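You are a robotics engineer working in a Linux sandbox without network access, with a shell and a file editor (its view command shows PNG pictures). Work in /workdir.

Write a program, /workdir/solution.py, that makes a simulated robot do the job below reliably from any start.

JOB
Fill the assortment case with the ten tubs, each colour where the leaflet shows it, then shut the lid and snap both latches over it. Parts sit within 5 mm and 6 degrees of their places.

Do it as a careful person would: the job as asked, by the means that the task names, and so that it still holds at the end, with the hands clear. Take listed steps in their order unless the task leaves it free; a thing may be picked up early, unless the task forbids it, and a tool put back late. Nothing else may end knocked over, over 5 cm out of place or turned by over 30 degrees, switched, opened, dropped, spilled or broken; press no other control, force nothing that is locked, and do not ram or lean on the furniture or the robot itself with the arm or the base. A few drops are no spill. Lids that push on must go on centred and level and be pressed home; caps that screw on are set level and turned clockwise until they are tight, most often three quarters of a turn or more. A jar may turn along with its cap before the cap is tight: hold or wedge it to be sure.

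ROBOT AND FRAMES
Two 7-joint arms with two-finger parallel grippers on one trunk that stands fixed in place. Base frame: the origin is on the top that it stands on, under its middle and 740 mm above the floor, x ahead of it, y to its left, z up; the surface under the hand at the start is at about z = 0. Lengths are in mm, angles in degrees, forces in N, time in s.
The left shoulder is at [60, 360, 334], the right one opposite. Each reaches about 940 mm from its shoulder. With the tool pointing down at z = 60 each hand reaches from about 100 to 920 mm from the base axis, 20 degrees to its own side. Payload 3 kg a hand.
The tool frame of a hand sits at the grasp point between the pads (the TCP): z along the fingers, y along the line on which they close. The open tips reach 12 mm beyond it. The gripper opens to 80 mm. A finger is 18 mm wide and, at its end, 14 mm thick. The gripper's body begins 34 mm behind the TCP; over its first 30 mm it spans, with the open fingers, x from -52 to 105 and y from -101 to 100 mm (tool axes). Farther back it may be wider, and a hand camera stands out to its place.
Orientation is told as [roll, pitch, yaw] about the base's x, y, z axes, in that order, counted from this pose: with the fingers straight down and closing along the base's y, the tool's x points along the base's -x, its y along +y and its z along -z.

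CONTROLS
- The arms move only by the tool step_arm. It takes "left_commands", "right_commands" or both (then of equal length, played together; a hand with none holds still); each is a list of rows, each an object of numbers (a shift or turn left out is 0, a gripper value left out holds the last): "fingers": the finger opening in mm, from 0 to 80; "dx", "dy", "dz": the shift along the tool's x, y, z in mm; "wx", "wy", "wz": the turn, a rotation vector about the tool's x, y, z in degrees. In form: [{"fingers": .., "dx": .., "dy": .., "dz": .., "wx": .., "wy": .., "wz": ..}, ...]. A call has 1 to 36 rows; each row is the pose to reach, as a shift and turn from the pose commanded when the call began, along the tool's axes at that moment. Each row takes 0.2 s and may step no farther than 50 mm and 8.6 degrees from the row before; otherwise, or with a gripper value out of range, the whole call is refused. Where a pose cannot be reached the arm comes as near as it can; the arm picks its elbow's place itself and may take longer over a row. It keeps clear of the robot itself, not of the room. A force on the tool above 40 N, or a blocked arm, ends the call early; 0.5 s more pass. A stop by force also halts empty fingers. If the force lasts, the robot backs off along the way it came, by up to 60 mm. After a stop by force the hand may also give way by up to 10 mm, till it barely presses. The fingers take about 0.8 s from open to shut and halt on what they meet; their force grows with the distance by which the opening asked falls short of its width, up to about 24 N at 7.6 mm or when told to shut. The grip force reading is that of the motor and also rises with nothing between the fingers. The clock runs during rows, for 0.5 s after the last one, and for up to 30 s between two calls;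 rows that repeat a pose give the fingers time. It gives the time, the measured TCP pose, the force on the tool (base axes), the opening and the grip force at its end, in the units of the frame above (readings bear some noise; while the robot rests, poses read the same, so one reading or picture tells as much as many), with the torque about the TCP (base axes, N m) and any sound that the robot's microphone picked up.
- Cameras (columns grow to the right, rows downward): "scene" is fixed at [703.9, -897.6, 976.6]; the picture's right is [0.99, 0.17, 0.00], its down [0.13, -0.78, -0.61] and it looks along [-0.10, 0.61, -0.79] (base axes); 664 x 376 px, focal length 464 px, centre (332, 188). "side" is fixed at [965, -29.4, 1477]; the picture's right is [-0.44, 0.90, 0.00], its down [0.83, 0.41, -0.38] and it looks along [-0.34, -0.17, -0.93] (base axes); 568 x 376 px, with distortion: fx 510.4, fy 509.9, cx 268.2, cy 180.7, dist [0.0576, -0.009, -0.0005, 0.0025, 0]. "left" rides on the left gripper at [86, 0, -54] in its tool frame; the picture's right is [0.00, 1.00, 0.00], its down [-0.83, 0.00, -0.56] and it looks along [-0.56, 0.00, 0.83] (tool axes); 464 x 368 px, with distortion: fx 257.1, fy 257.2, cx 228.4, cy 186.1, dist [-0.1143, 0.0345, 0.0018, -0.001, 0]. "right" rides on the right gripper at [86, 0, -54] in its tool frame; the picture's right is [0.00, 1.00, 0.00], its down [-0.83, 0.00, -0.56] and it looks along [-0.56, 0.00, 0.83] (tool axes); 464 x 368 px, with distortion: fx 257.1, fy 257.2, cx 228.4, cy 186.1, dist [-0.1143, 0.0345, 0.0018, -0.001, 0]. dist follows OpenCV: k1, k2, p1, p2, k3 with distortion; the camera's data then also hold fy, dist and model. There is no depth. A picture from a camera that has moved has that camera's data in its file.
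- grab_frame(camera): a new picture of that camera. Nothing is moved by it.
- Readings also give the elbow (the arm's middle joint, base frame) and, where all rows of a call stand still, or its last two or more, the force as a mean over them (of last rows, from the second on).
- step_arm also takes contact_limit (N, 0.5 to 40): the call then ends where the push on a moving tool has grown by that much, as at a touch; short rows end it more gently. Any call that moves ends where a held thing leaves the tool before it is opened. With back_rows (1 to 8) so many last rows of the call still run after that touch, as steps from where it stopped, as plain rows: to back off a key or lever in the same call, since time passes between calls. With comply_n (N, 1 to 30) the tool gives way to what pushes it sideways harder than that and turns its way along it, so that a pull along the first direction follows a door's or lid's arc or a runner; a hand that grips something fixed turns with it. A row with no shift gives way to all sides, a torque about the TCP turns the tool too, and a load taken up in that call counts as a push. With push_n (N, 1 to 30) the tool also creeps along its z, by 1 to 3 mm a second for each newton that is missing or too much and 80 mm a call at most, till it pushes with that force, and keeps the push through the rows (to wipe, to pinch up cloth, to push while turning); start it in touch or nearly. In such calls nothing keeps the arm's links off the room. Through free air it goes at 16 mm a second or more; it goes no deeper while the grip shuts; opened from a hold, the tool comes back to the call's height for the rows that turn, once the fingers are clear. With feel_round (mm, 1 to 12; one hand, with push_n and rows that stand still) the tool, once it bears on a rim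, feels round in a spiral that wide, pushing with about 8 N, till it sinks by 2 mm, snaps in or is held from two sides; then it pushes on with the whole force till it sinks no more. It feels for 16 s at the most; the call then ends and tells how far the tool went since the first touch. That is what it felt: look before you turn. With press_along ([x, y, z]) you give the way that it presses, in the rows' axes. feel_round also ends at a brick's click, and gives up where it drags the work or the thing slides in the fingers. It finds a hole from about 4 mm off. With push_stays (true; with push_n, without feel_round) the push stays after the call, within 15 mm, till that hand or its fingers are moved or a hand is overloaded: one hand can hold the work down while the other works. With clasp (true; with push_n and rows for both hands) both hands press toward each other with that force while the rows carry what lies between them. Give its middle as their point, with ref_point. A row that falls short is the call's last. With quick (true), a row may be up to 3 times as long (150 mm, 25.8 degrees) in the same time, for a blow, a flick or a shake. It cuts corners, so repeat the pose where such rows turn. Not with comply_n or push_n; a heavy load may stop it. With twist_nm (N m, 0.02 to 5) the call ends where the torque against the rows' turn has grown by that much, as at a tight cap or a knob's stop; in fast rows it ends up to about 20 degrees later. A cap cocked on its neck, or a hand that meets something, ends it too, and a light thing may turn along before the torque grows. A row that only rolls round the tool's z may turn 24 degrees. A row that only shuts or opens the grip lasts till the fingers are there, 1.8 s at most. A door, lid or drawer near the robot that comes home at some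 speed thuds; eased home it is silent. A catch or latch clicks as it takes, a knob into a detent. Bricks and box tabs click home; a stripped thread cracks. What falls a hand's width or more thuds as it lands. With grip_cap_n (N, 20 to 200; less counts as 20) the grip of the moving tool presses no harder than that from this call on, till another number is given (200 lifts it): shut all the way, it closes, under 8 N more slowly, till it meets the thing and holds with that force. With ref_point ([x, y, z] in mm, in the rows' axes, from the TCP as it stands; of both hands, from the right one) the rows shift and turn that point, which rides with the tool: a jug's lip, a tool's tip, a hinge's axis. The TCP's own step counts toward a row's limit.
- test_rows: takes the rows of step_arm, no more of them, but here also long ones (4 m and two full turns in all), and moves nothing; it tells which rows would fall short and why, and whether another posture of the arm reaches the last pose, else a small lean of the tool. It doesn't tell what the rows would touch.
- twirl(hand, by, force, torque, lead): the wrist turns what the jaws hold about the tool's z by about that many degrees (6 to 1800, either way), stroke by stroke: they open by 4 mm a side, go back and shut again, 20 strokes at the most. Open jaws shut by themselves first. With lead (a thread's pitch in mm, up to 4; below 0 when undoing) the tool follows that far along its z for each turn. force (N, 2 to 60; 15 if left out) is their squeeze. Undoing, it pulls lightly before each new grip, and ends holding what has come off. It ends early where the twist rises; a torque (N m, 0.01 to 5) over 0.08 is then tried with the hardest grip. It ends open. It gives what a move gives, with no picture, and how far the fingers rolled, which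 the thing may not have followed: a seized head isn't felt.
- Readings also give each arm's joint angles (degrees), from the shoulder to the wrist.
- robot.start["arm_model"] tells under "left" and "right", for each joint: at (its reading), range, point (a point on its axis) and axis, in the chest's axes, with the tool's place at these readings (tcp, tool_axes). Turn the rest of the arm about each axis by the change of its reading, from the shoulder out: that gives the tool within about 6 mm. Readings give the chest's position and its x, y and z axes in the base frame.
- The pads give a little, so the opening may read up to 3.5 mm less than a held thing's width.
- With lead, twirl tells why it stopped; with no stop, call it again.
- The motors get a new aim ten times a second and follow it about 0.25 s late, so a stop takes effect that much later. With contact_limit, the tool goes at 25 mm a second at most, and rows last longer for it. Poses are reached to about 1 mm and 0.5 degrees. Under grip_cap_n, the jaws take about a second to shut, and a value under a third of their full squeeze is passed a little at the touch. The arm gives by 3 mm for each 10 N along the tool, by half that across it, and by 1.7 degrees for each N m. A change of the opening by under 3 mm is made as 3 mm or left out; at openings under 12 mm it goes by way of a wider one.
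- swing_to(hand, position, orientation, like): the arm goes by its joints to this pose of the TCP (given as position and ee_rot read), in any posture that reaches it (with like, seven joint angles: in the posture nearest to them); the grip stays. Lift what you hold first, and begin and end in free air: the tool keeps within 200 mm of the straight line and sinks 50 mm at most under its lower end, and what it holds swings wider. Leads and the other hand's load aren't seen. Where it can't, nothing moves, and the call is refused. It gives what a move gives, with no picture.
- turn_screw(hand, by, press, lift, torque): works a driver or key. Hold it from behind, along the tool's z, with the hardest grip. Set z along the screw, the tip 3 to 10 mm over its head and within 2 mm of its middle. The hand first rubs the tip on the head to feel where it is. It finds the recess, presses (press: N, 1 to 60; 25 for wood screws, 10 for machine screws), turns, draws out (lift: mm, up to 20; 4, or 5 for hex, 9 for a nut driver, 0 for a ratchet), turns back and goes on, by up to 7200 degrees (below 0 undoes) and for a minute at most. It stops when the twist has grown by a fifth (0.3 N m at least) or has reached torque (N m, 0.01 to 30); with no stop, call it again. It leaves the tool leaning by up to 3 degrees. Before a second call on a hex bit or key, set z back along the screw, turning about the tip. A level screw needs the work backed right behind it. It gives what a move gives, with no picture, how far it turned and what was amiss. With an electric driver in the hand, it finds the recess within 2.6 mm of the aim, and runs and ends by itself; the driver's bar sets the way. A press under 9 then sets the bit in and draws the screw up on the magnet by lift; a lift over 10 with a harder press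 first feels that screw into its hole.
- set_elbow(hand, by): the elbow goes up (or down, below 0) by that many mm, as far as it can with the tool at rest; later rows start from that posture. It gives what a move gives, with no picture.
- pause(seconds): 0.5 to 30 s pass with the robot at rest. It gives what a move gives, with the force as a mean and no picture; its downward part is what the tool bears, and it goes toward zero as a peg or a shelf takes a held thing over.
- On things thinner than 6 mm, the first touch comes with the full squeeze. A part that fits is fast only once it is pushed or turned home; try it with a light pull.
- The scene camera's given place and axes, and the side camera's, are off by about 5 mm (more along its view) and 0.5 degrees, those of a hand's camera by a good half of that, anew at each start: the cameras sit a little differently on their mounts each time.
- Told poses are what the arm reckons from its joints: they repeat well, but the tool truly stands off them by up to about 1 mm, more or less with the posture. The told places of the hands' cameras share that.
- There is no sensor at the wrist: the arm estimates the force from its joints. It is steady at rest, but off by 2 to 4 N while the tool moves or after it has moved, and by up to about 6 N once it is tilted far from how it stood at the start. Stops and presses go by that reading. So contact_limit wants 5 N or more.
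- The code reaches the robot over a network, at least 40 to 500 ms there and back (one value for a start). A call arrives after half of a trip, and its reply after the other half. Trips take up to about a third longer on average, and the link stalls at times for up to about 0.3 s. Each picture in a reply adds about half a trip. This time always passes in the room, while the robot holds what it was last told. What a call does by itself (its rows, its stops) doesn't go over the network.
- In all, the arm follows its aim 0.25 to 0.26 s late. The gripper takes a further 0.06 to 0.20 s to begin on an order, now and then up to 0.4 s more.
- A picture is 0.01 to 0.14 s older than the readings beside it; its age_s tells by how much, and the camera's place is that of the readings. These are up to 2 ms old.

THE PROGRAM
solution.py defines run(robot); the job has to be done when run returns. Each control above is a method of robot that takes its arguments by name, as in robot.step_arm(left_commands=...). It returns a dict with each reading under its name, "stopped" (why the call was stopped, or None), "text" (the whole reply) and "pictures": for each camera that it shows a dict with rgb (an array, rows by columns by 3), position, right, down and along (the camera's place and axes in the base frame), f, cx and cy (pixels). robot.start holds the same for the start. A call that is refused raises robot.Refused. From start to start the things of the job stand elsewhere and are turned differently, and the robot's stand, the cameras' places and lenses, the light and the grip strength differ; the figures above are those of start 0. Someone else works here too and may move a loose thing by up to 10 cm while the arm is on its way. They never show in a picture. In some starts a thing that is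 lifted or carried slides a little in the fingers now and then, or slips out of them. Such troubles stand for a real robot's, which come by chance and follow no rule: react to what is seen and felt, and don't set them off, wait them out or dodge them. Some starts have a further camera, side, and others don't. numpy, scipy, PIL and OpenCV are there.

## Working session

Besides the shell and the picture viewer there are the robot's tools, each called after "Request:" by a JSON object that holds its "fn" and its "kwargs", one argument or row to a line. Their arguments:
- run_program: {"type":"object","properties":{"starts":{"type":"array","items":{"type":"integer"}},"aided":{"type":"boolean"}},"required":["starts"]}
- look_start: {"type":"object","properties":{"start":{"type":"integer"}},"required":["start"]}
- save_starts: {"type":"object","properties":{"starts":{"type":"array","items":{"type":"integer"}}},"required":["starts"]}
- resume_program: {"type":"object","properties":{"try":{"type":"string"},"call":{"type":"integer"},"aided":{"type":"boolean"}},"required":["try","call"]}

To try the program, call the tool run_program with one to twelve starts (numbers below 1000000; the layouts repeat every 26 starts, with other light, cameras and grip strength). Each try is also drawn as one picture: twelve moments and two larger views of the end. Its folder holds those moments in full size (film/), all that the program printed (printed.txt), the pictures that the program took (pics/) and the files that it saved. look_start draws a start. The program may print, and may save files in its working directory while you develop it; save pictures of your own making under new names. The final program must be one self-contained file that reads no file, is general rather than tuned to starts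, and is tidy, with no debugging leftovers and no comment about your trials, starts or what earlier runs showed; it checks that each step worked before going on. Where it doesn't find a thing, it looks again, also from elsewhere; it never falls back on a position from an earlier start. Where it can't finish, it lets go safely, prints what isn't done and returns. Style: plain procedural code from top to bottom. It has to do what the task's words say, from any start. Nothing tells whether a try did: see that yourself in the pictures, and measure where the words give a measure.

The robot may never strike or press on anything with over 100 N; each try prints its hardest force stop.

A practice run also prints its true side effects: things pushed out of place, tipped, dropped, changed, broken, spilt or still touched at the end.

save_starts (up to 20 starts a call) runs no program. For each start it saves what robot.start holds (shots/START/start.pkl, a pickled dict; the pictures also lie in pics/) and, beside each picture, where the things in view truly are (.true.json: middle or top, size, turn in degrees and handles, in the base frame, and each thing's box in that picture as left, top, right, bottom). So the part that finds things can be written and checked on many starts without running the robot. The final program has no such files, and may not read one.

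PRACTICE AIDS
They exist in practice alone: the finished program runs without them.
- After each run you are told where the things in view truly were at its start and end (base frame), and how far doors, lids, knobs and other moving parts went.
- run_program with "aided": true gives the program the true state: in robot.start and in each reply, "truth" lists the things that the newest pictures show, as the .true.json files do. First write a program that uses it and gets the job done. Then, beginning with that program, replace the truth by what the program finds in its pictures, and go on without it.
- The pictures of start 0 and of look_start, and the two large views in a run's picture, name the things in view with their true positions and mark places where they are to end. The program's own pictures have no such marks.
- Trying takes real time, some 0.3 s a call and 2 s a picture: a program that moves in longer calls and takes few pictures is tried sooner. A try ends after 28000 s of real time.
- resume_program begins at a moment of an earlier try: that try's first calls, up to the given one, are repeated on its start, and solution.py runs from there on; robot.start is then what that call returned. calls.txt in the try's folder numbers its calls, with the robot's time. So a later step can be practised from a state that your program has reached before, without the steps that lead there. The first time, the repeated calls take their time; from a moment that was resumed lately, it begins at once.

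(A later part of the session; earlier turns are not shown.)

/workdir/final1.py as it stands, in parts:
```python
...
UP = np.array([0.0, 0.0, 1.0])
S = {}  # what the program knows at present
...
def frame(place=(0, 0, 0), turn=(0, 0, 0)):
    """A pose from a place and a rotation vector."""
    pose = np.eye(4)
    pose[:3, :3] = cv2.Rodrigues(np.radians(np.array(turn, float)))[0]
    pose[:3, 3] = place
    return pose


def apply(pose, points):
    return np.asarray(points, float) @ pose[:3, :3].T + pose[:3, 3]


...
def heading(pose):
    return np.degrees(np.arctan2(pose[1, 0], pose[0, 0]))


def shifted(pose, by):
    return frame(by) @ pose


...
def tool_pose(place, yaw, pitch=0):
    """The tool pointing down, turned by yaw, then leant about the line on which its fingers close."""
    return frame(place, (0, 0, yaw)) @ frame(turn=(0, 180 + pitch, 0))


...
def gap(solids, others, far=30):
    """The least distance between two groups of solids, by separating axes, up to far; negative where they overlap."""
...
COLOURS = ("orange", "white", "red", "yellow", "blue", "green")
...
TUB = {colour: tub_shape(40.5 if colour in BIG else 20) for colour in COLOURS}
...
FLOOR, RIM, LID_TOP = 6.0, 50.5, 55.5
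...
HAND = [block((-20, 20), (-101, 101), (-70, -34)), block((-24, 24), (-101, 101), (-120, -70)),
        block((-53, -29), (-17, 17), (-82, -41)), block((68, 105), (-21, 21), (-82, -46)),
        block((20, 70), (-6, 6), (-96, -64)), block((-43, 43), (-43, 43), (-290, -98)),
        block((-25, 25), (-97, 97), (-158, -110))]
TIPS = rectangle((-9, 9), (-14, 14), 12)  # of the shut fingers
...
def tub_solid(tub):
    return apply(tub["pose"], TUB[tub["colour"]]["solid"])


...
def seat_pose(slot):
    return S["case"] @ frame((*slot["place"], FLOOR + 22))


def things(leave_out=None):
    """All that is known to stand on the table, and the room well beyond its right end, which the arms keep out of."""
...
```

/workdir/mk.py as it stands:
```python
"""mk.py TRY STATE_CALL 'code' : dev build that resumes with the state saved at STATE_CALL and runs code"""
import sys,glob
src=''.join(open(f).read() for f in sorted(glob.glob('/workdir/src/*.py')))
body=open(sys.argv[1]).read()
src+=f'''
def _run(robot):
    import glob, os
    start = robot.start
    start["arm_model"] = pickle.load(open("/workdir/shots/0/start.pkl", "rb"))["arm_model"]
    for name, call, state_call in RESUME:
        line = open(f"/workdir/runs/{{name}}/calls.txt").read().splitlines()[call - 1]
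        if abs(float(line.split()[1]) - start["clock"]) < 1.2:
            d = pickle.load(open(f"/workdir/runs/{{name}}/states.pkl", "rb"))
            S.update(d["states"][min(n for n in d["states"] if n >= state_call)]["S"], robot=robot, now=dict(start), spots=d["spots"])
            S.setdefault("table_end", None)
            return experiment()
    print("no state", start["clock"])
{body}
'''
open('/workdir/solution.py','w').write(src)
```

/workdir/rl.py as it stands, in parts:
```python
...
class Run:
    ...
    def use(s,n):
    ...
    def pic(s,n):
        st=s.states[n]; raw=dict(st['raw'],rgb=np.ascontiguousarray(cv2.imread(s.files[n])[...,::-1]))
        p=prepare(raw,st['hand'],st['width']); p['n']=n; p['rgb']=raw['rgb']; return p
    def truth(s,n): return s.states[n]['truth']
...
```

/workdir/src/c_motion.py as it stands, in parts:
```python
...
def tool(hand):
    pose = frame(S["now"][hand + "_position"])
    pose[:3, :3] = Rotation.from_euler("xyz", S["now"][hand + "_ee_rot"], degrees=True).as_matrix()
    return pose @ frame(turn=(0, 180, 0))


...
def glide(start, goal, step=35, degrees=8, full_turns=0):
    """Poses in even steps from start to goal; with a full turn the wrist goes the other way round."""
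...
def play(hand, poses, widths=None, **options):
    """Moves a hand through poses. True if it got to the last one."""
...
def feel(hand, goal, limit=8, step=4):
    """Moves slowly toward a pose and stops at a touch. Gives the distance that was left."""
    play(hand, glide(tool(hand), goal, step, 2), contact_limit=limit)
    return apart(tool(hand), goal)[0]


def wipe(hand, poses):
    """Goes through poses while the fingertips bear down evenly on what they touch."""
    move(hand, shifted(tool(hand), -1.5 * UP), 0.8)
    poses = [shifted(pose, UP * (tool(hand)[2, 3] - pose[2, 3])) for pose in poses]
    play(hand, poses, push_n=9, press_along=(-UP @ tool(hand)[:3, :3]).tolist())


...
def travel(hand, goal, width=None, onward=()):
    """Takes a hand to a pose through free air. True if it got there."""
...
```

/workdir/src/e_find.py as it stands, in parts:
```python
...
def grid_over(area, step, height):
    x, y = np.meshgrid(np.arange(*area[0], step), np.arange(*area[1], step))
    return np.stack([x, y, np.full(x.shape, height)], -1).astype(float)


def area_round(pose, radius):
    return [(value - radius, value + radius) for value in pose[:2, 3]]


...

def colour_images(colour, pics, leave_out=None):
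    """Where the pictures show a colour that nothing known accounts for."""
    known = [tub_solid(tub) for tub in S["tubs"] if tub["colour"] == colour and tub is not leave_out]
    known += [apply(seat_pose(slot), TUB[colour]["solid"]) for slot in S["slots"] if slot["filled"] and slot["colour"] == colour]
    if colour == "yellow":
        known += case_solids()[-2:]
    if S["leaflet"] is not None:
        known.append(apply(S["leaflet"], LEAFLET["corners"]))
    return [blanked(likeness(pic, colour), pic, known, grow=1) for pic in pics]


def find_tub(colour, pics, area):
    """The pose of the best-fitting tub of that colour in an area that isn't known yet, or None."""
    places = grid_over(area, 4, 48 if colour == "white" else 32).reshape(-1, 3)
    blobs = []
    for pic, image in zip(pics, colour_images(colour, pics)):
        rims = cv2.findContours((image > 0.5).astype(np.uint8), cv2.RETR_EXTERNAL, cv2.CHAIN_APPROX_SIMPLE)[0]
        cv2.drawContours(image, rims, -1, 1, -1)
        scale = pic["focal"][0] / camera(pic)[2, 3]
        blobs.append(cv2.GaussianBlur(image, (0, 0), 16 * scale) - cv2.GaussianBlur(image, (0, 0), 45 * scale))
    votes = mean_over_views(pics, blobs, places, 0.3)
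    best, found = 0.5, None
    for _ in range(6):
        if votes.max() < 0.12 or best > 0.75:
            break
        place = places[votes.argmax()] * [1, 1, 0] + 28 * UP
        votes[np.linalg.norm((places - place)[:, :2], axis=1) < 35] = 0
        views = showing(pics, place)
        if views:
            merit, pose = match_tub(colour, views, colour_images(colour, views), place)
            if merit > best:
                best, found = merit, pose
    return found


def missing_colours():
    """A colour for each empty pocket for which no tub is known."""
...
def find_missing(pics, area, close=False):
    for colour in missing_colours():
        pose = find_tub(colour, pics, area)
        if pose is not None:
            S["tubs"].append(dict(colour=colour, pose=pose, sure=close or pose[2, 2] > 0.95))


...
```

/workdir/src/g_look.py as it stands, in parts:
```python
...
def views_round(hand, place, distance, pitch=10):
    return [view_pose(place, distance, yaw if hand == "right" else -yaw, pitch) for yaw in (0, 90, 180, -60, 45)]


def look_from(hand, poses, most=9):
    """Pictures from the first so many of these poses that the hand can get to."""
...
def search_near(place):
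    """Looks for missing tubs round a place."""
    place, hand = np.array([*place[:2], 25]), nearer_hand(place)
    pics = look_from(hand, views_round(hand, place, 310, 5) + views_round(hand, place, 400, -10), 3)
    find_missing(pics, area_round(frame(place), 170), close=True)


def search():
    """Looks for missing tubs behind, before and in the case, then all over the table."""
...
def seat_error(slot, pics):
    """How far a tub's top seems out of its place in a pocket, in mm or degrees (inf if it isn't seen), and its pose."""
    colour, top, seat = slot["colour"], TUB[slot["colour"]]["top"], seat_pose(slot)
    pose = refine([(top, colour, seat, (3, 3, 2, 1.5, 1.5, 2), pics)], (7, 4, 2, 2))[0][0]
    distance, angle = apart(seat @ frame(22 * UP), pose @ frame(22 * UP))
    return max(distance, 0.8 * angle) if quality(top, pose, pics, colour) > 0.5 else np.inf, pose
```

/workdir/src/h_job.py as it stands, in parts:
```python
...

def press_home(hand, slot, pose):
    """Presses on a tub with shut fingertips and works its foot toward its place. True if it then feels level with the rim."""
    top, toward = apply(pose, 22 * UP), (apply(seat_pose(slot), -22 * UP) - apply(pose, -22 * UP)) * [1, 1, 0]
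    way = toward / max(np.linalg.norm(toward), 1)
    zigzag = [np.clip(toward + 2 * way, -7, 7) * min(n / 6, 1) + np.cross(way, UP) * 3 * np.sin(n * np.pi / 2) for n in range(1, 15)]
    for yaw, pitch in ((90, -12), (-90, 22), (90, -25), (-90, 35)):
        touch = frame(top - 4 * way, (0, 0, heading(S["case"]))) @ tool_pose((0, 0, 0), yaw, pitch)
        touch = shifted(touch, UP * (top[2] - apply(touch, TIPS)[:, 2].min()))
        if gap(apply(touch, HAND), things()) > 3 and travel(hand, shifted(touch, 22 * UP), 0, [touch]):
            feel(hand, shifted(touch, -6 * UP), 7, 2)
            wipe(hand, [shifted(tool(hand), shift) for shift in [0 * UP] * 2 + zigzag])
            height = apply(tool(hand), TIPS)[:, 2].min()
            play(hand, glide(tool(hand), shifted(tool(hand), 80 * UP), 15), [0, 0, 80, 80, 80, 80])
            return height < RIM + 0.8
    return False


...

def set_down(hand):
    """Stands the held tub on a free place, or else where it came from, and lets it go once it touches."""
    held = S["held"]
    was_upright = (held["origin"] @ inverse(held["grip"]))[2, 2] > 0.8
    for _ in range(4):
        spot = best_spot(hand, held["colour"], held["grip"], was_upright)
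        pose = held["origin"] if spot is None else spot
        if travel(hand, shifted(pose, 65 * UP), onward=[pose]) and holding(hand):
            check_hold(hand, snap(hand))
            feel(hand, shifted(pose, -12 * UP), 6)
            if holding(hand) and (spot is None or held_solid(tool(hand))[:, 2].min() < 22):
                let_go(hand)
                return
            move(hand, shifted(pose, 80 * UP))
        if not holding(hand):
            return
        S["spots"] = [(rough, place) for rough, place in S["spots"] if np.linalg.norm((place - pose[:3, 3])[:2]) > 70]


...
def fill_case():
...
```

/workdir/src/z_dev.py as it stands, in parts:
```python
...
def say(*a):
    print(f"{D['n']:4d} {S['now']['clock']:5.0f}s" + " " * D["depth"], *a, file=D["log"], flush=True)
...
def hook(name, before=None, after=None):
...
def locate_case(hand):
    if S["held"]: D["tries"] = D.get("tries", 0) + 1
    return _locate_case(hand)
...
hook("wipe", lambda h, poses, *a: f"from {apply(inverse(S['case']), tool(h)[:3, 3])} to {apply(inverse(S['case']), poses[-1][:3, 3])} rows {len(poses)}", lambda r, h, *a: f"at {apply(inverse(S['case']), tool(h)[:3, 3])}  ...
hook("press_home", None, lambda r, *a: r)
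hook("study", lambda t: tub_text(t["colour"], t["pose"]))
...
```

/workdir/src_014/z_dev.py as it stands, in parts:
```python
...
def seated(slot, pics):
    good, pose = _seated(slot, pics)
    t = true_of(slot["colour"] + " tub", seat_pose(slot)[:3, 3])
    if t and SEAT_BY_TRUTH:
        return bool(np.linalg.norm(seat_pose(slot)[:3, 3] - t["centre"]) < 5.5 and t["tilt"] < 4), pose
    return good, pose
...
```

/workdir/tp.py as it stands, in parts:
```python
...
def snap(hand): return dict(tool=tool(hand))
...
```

```bash
cd /workdir; python3 - <<'E'
import glob,re,numpy as np
ok=[];bad=[]
for f in sorted(glob.glob('runs/0[234]*/log.txt')):
    if int(f[5:8])<25: continue
    L=open(f).read().splitlines()
    for i,l in enumerate(L):
        m=re.search(r'seat_error = (\S+) (\w+) q(\S+) top\[(.*?)\] true\[(.*?)\] z(\d+) tilt(\d+)',l)
        if not m: continue
        e,c,q,top,tr,z,t=m.groups(); depth=len(l[11:])-len(l[11:].lstrip())
        rec=(f[5:-8],int(l[:4]),float(e),c,np.array(top.split(),float),int(z),int(t),depth)
        (bad if int(z)>=29 or int(t)>=2 else ok).append(rec)
for r in bad:
    if r[2]<4.3: print(r[0],r[1],r[2],r[3],r[4],r[5],r[6])
for name,sel in (('small',[r for r in ok if r[3] not in('white','orange')]),('big',[r for r in ok if r[3] in('white','orange')])):
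    e=np.array([r[2] for r in sel]); z=np.array([r[4][2] for r in sel]); print(name,len(e),np.percentile(e,[50,75,90,95,99]).round(1),'z',np.percentile(z,[1,5,50,75,90,95,99]).round(1))
print(len(bad))
E
```

```text
025_start48 146 3.1 white [-0.5  1.9  2.4] 30 5
025_start57 104 2.7 white [-0.5  1.2  1.8] 30 5
030_start68 117 3.0 white [-1.4  1.8  1.8] 30 5
030_start68 127 3.6 white [-0.   0.3  1.9] 30 5
030_start68 137 3.3 white [-0.5  0.1  2. ] 30 5
030_start68 150 1.6 white [ 0.6  0.  -0.7] 30 5
030_start68 428 4.1 white [0.3 0.1 1.4] 30 5
031_start68 11 4.2 white [ 0.2 -0.2  2.3] 30 5
043_start68 3 2.2 white [ 0.6 -0.  -0.6] 30 5
045_start92 186 3.4 orange [ 0.2 -2.4  2.4] 30 5
045_start92 195 4.0 orange [ 0.2 -1.3  1.7] 30 5
046_start95 108 2.6 orange [ 0.9 -0.5  1.1] 30 3
048_start100 406 1.6 yellow [-0.6  0.5  0.8] 30 5
048_start102 96 3.8 orange [ 2.  -2.3  1.5] 30 5
small 810 [1.8 2.3 2.8 3.3 4.3] z [-2.  -1.1  0.4  1.1  1.9  2.4  3.4]
big 232 [1.3 2.  2.8 3.4 5.3] z [-2.4 -1.5  0.1  0.5  0.9  1.   1.9]
19
```

```bash
cd /workdir; cat > ed.py <<'E'
def edit(p,*pairs):
    s=open(p).read()
    for a,b in pairs:
        assert s.count(a)==1,(p,a,s.count(a)); s=s.replace(a,b)
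    open(p,'w').write(s)
E
grep -n "colour_images(" src/*.py | cut -c1-120; python3 - <<'E'
from ed import edit
edit('src/e_find.py',
('''def colour_images(colour, pics, leave_out=None):
    """Where the pictures show a colour that nothing known accounts for."""
    known = [tub_solid(tub) for tub in S["tubs"] if tub["colour"] == colour and tub is not leave_out]
    known += [apply(seat_pose(slot), TUB[colour]["solid"]) for slot in S["slots"] if slot["filled"] and slot["colour"] == colour]
''','''def colour_images(colour, pics, level):
    """Where the pictures show a colour that nothing known at that level accounts for."""
    known = [tub_solid(tub) for tub in S["tubs"] if tub["colour"] == colour]
    if not level:
        known += [apply(seat_pose(slot), TUB[colour]["solid"]) for slot in S["slots"] if slot["filled"] and slot["colour"] == colour]
'''),
('''def find_tub(colour, pics, area):
    """The pose of the best-fitting tub of that colour in an area that isn't known yet, or None."""
    places = grid_over(area, 4, 48 if colour == "white" else 32).reshape(-1, 3)
''','''def find_tub(colour, pics, area, level=0):
    """The best-fitting tub of that colour in an area that isn't known yet, at about that level: its quality and its pose."""
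    places = grid_over(area, 4, level + (48 if colour == "white" else 32)).reshape(-1, 3)
'''),
('zip(pics, colour_images(colour, pics)):','zip(pics, colour_images(colour, pics, level)):'),
('    best, found = 0.5, None\n    for _ in range(6):','    best, found = 0, None\n    for _ in range(6):'),
('[1, 1, 0] + 28 * UP\n','[1, 1, 0] + (level + 28) * UP\n'),
('''colour_images(colour, views), place)
            if merit > best:
                best, found = merit, pose
    return found
''','''colour_images(colour, views, level), place)
            if merit > best and pose[2, 3] > level:
                best, found = merit, pose
    return best, found
'''),
('''    for colour in missing_colours():
        pose = find_tub(colour, pics, area)
        if pose is not None:
''','''    """Looks for the missing tubs in an area, and on top of those that are seated."""
    for colour in missing_colours():
        merit, pose = find_tub(colour, pics, area)
        if any(slot["filled"] for slot in S["slots"]):
            top_merit, top_pose = find_tub(colour, pics, area_round(S["case"], 130), RIM - FLOOR)
            if top_merit > max(merit, 0.7):
                merit, pose = top_merit, top_pose
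        if merit > 0.5:
'''))
s=open('src/h_job.py').read()
a=s.index('def press_home'); b=s.index('def set_down')
s=s[:a]+'''def level_with_rim(hand):
    return -3.5 < apply(tool(hand), TIPS)[:, 2].min() - RIM < 0.8


def press_home(hand, slot, pose):
    """Feels a tub's top with shut fingertips; if it stands proud, presses on it and works its foot toward its place.

    Tells whether it is level with the rim in the end, or None if it can't be touched.
    """
    top, toward = apply(pose, 22 * UP), (apply(seat_pose(slot), -22 * UP) - apply(pose, -22 * UP)) * [1, 1, 0]
    toward -= S["case"][:3, 1] * -np.sign(slot["place"][1])  # a foot most often hangs on the middle divider
    way = toward / max(np.linalg.norm(toward), 1)
    zigzag = [np.clip(toward + 2 * way, -7, 7) * min(n / 6, 1) + np.cross(way, UP) * 3 * np.sin(n * np.pi / 2) for n in range(15)]
    for yaw, pitch in ((90, -12), (-90, 22), (90, -25), (-90, 35)):
        touch = frame(top - 3 * way, (0, 0, heading(S["case"]))) @ tool_pose((0, 0, 0), yaw, pitch)
        touch = shifted(touch, UP * (max(top[2], RIM) - apply(touch, TIPS)[:, 2].min()))
        if gap(apply(touch, HAND), things()) > 3 and travel(hand, shifted(touch, 20 * UP), 0, [touch]):
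            feel(hand, shifted(touch, -8 * UP), 7, 2)
            if not level_with_rim(hand):
                wipe(hand, [shifted(tool(hand), shift) for shift in zigzag[:1] + zigzag])
            level = level_with_rim(hand)
            play(hand, glide(tool(hand), shifted(tool(hand), 80 * UP), 15), [0, 0, 80, 80, 80, 80])
            return level
    return None


def check_seat(hand, slot, pics):
    """Marks a pocket as filled if its tub is seen in it and feels level with the rim."""
    slot["checks"], slot["filled"] = slot["checks"] + 1, False
    error, pose = seat_error(slot, pics + locate_case(hand)) if pics else (np.inf, None)
    if error == np.inf:
        error, pose = seat_error(slot, locate_case(hand) + look_from(hand, views_round(hand, seat_pose(slot)[:3, 3], 290, 15), 3))
    for _ in range(2):
        if not slot["filled"] and error < 14:
            level = press_home(hand, slot, pose)
            if error > 3 or not level:
                error, pose = seat_error(slot, [snap(hand)] + locate_case(hand))
            slot["filled"] = error < 4.8 and (level or slot["checks"] > 2) or error < 2.2 and level is None


'''+s[b:]
s=s.replace('''toward -= S["case"][:3, 1] * -np.sign(slot["place"][1])''','''toward += S["case"][:3, 1] * np.sign(slot["place"][1])''')
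open('src/h_job.py','w').write(s)
edit('src/z_dev.py',('hook("press_home",','hook("level_with_rim", None, lambda r, h: f"{r} {h} {apply(tool(h), TIPS)[:, 2].min():.1f}")\nhook("press_home",'))
E
cat > t4.py <<'E'
from rl import *
import re
def test(name,n):
    R=Run(name); ks=[k for k in R.states if k<=n][-3:]; R.use(ks[0]); S['held']=None; pics=[R.pic(k) for k in ks]
    if not any(s['filled'] for s in S['slots']): return
    out=[]
    for c in (set(missing_colours())|set(EXTRA)):
        if all(s['filled'] for s in S['slots'] if s['colour']==c): continue
        m,p=find_tub(c,pics,area_round(S["case"],130),RIM-FLOOR)
        if p is not None and m>0.4:
            T=[t for t in R.truth(ks[-1]) if t['name']==c+' tub']; e=min([np.linalg.norm(p[:3,3]-t['centre']) for t in T],default=999)
            out.append(f"{c} q{m:.2f} z{p[2,3]:.0f} err{e:.0f}")
    print(name,n,sum(s['filled'] for s in S['slots']),out,flush=True)
EXTRA=[]
for a in (('048_start100',661),('048_start100',670),('048_start100',688),('048_start102',406),('048_start102',434)): test(*a)
EXTRA=COLOURS
for name in ('048_start99','048_start101','048_start103','048_start104','046_start93','046_start96'):
    L=open(f'runs/{name}/log.txt').read().splitlines()
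    ns=[next(int(x[:4]) for x in L[i:] if 'search_near =' in x) for i,l in enumerate(L) if 'DROP' in l]
    for n in ns: test(name,n)
E
timeout 560 python3 t4.py
```

```text
src/e_find.py:90:def colour_images(colour, pics, leave_out=None):
src/e_find.py:105:    for pic, image in zip(pics, colour_images(colour, pics)):
src/e_find.py:119:            merit, pose = match_tub(colour, views, colour_images(colour, views), place)
048_start100 661 9 ['green q0.88 z73 err1']
048_start100 670 9 ['green q0.89 z72 err1']
048_start100 688 9 ['green q0.91 z73 err1']
048_start102 406 9 ['green q0.88 z72 err0']
048_start102 434 9 ['green q0.84 z72 err0']
048_start99 141 1 []
048_start99 214 1 []
048_start101 118 1 ['white q0.79 z45 err11']
048_start101 225 2 ['red q0.46 z58 err23']
048_start101 318 2 ['yellow q0.66 z46 err21']
048_start103 182 3 ['yellow q0.90 z57 err1', 'red q0.51 z70 err42']
048_start103 278 5 ['green q0.46 z59 err24', 'red q0.57 z65 err37']
048_start103 335 5 ['green q0.87 z68 err0', 'red q0.65 z62 err35']
048_start104 128 2 ['red q0.85 z74 err1']
048_start104 417 6 ['green q0.56 z66 err38', 'red q0.92 z74 err1']
048_start104 503 7 ['green q0.50 z67 err40', 'blue q0.81 z57 err2']
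046_start93 311 5 ['green q0.96 z73 err1', 'red q0.58 z71 err43']
046_start96 215 2 ['red q0.59 z53 err25']
046_start96 320 2 ['red q0.84 z57 err1']
```

```bash
cd /workdir; sed -i 's/if top_merit > max(merit, 0.7):/if top_merit > max(merit, 0.75):/' src/e_find.py; cat > ex5.py <<'E'
RESUME=[("048_start100",651,652)]
def experiment():
    S["held"]=None
    search_near(tool(S["hand"])[:3,3])
    for slot in S["slots"]:
        if slot["filled"]: check_seat(S["hand"],slot,[snap(S["hand"])])
    say("FILL",fill_case())
E
python3 mk.py ex5.py
```

```text
(no output)
```

Request:
{"fn": "resume_program", "kwargs": {
  "try": "048_start100",
  "call": 651,
  "aided": true
}}

```text
start 100: the program ran to its end; ended at 1467 s after 211 calls; force stops 2, the hardest at 78 N; side effects: none; picture: runs/049_start100/film.png
truly, at the start (base frame, mm): assortment case middle [526.0, -166.0, 26.0], turned 90.0 degrees; red tub middle [472.0, -378.0, 34.0], turned 90.0 degrees; yellow tub middle [579.0, -598.0, 22.0], turned -84.0 degrees; yellow tub middle [568.0, 172.0, 34.0], turned 90.0 degrees; green tub middle [653.0, -458.0, 19.0], turned -14.0 degrees; white tub middle [455.0, 117.0, 34.0], turned 117.0 degrees; orange tub middle [472.0, -509.0, 34.0], turned -156.0 degrees; blue tub middle [568.0, -522.0, 34.0], turned 90.0 degrees; green tub middle [608.0, 15.0, 34.0], turned -157.0 degrees; blue tub middle [490.0, 256.0, 19.0], turned -111.0 degrees; red tub middle [568.0, 100.0, 34.0], turned 90.0 degrees; left tub board middle [520.0, -450.0, 6.0], turned 90.0 degrees; case lid middle [441.0, -166.0, 113.0], turned to 108.0 degrees (shut 0.0, open 108.0); right case latch middle [601.0, -92.0, 35.0], turned to 65.0 degrees (shut 0.0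, open 65.0); right tub board middle [520.0, 100.0, 6.0], turned 90.0 degrees; left case latch middle [601.0, -242.0, 35.0], turned to 65.0 degrees (shut 0.0, open 65.0)
truly, at the end (base frame, mm): assortment case middle [526.0, -166.0, 26.0], turned 90.0 degrees; red tub middle [551.0, -269.0, 28.0], turned 90.0 degrees; yellow tub middle [552.0, -228.0, 28.0], turned -90.0 degrees; yellow tub middle [552.0, -187.0, 28.0], turned 90.0 degrees; green tub middle [496.0, -146.0, 28.0], turned 90.0 degrees; white tub middle [552.0, -83.0, 28.0], turned 90.0 degrees; orange tub middle [494.0, -248.0, 28.0], turned 90.0 degrees; blue tub middle [494.0, -187.0, 28.0], turned 90.0 degrees; green tub middle [552.0, -146.0, 28.0], turned -90.0 degrees; blue tub middle [496.0, -105.0, 28.0], turned -89.0 degrees; red tub middle [494.0, -65.0, 28.0], turned 90.0 degrees; case lid middle [441.0, -166.0, 113.0], turned to 108.0 degrees (shut 0.0, open 108.0); left case latch middle [601.0, -241.0, 35.0], turned to 65.0 degrees (shut 0.0, open 65.0); right case latch middle [601.0, -91.0, 35.0], turned to 65.0 degrees (shut 0.0, open 65.0); left tub board middle [520.0, -450.0, 6.0], turned 90.0 degrees; blue cloth middle [514.0, 532.0, 20.0], its own corners [[509.0, 412.0, 1.0], [471.0, 524.0, 3.0], [592.0, 590.0, 1.0], [570.0, 465.0, 1.0]], 29% lying open
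truly, parts that move: case lid turns from 0 (shut) to 108 (open) degrees: 108 at the start, 108 to 108 on the way, 108 at the end; right case latch turns from 0 (shut) to 65 (open) degrees: 65 at the start, 65 to 65 on the way, 65 at the end; left case latch turns from 0 (shut) to 65 (open) degrees: 65 at the start, 65 to 65 on the way, 65 at the end
```

```bash
cd /workdir; grep -vE "locate_case = True|force changed|feel =|check_seat = True|press_home = True" runs/049_start100/log.txt | sed 's/  */ /g; s/top\[.*true/true/' | cut -c1-110 | head -60
```

```text
 0 1163s search_near [ 530.3 -131.3 150.4]
 10 1179s search_near = missing [] green [ 529.1 -131.7 73.2] tilt0 err[0.1 0.3 1.2] tilt0
 14 1184s seat_error = 1.7 orange q0.97 true[ 0.6 1.2 -0. ] z28 tilt0
 17 1184s seat_error = 2.1 orange q0.96 true[ 0.5 1.3 -0. ] z28 tilt0
 20 1184s seat_error = 1.7 white q0.68 true[ 1.6 -0.5 -0. ] z28 tilt0
 24 1194s level_with_rim = True right 50.2
 24 1194s level_with_rim = True right 50.2
 29 1199s seat_error = 4.3 red q0.88 true[-0.2 1.7 -0. ] z28 tilt0
 32 1199s seat_error = 2.5 red q0.91 true[-0.1 1.7 -0. ] z28 tilt0
 35 1199s seat_error = 3.4 red q0.91 true[-0.2 1.6 -0. ] z28 tilt0
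 35 1199s check_seat = False
 38 1199s seat_error = 5.4 red q0.90 true[-0.1 0.3 -0. ] z28 tilt0
 41 1210s level_with_rim = True right 50.3
 41 1210s level_with_rim = True right 50.3
 46 1215s seat_error = 2.9 red q0.93 true[-0.2 0.4 -0. ] z28 tilt0
 49 1215s seat_error = 1.1 yellow q0.80 true[-0.2 0.6 -0. ] z28 tilt0
 53 1228s level_with_rim = True right 50.1
 53 1228s level_with_rim = True right 50.1
 58 1233s seat_error = 2.7 yellow q0.80 true[-1.5 3.2 2. ] z30 tilt5
 62 1245s level_with_rim = False right 51.8
 62 1245s wipe from [-21.3 -25.1 65.4] to [-20.5 -31.1 65.4] rows 16
 64 1250s wipe = at [-20.1 -30.3 63.5] F[-0.6 2.8 8.7] tips49.9
 64 1250s level_with_rim = True right 49.9
 69 1256s seat_error = 2.6 blue q0.89 true[ 1. 1.5 -0. ] z28 tilt0
 72 1256s seat_error = 1.7 blue q0.86 true[ 1. 1.5 -0. ] z28 tilt0
 75 1256s seat_error = 3.2 blue q0.62 true[ 0.9 -0.4 -0. ] z28 tilt0
 78 1256s seat_error = 3.2 blue q0.62 true[ 1. -0.4 -0. ] z28 tilt0
 81 1256s seat_error = 3.1 blue q0.62 true[ 1. -0.4 -0. ] z28 tilt0
 81 1256s check_seat = False
 84 1256s seat_error = 0.8 green q0.57 true[ 1. 0.6 -0. ] z28 tilt0
 87 1269s STOP stopped in row 3 (right hand): force passed its limit at 78
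 87 1270s travel = FAILED right [ 548.4 -148. 85.5] at [ 549.1 -148.8 109.2] [-119.4 -47.6 130.8 99.7 39.7 88.
 92 1274s seat_error = 1.0 green q0.54 true[ 0.6 0.9 -0. ] z28 tilt0
 92 1274s search_near [ 413.9 -237.1 0. ]
 101 1286s search_near = missing ['blue'] red [494.8 -65.3 29.2] tilt2 err[ 0.8 -0.3 1.2] tilt0
 101 1286s search_near [413.9 -97.1 0. ]
 110 1304s search_near = missing [] blue [ 497.9 -104.2 29.1] tilt4 err[1.9 0.8 1.1] tilt0
 110 1304s search = missing []
 122 1323s seat_error = 2.1 red q0.97 true[-0.1 1.9 -0. ] z28 tilt0
 126 1326s seat_error = 1.5 red q0.88 true[-0. 1.5 -0. ] z28 tilt0
 137 1343s seat_error = 2.9 blue q0.73 true[ 1. -0.5 -0. ] z28 tilt0
 141 1346s seat_error = 2.7 blue q0.64 true[ 1.1 -0.4 -0. ] z28 tilt0
 141 1346s move_tub green [ 529.1 -131.7 73.2] tilt0 err[1.1 5.3 1.2] tilt0 right cost1 w40 at[ 0. 0. 17.] -> 
 144 1354s find_again = q0.92 moved[ 5.5 11.3] green [ 529.4 -137.2 73.3] tilt1 err[ 1.4 -0.2 1.3] tilt0
 148 1365s take = True w39.1
 149 1365s check_hold = True w39.1 est[-1.7 0.7 15.8] true[-2.3 1.1 17.2]
 149 1365s set_down 
 152 1368s check_hold = True w39.1 est[-1.5 1.3 15.9] true[-2.1 0.9 17.2]
 155 1377s search_near [520.4 70.2 132.1]
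 167 1397s search_near = missing [] green [519.1 69.8 33.4] tilt1 err[ 0.1 -0.2 -0.6] tilt0
 167 1397s move_tub green [519.1 69.8 33.4] tilt1 err[ 0.1 -0.2 -0.6] tilt0 left cost7 w40 at[ 0. 0. 17.] -> [
 173 1406s find_again = q0.99 moved[0.2 0.9] green [518.9 69.9 33.2] tilt1 err[-0.1 -0.1 -0.8] tilt0
 177 1417s take = True w39.8
 178 1417s check_hold = True w39.8 est[ 1.6 -0.1 16. ] true[ 1.7 -0.1 15.4]
 187 1427s check_hold = True w39.8 est[ 1.9 -0.2 15.8] true[ 1.9 -0.5 15.3]
 191 1435s put_in = True
 195 1438s seat_error = 2.0 green q0.80 true[ 0.6 -0.6 -0. ] z28 tilt0
 198 1444s level_with_rim = True left 49.8
 198 1444s level_with_rim = True left 49.8
 211 1466s seat_error = 1.7 orange q0.99 true[ 0.7 2.1 -0. ] z28 tilt0
```

```bash
cd /workdir; ls; wc -l src/*.py
```

```text
a_.py
base.py
c0.py
cam.py
cs.py
data.py
e1.py
e2.py
ed.py
ex1.py
ex2.py
ex3.py
ex4.py
ex5.py
final1.py
fit0.py
fit1.py
fit2.py
k0.py
k1.py
lg.py
mk.py
mk2.py
mont.py
pics
rl.py
runs
sheet.py
shots
solution.py
src
src_014
src_039
start0
t1.py
t2.py
t3.py
t4.py
tc.py
tile.py
tl.py
tm.py
tp.py
tq.py
tr.py
ts.py
tv.py
tz.py
v
x1.py
x2.py
x3.py
x4.py
x5.py
zoom.py
  112 src/a_head.py
   98 src/b_shapes.py
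  252 src/c_motion.py
  267 src/d_vision.py
  236 src/e_find.py
  273 src/f_plan.py
  128 src/g_look.py
  384 src/h_job.py
  126 src/z_dev.py
 1876 total
```

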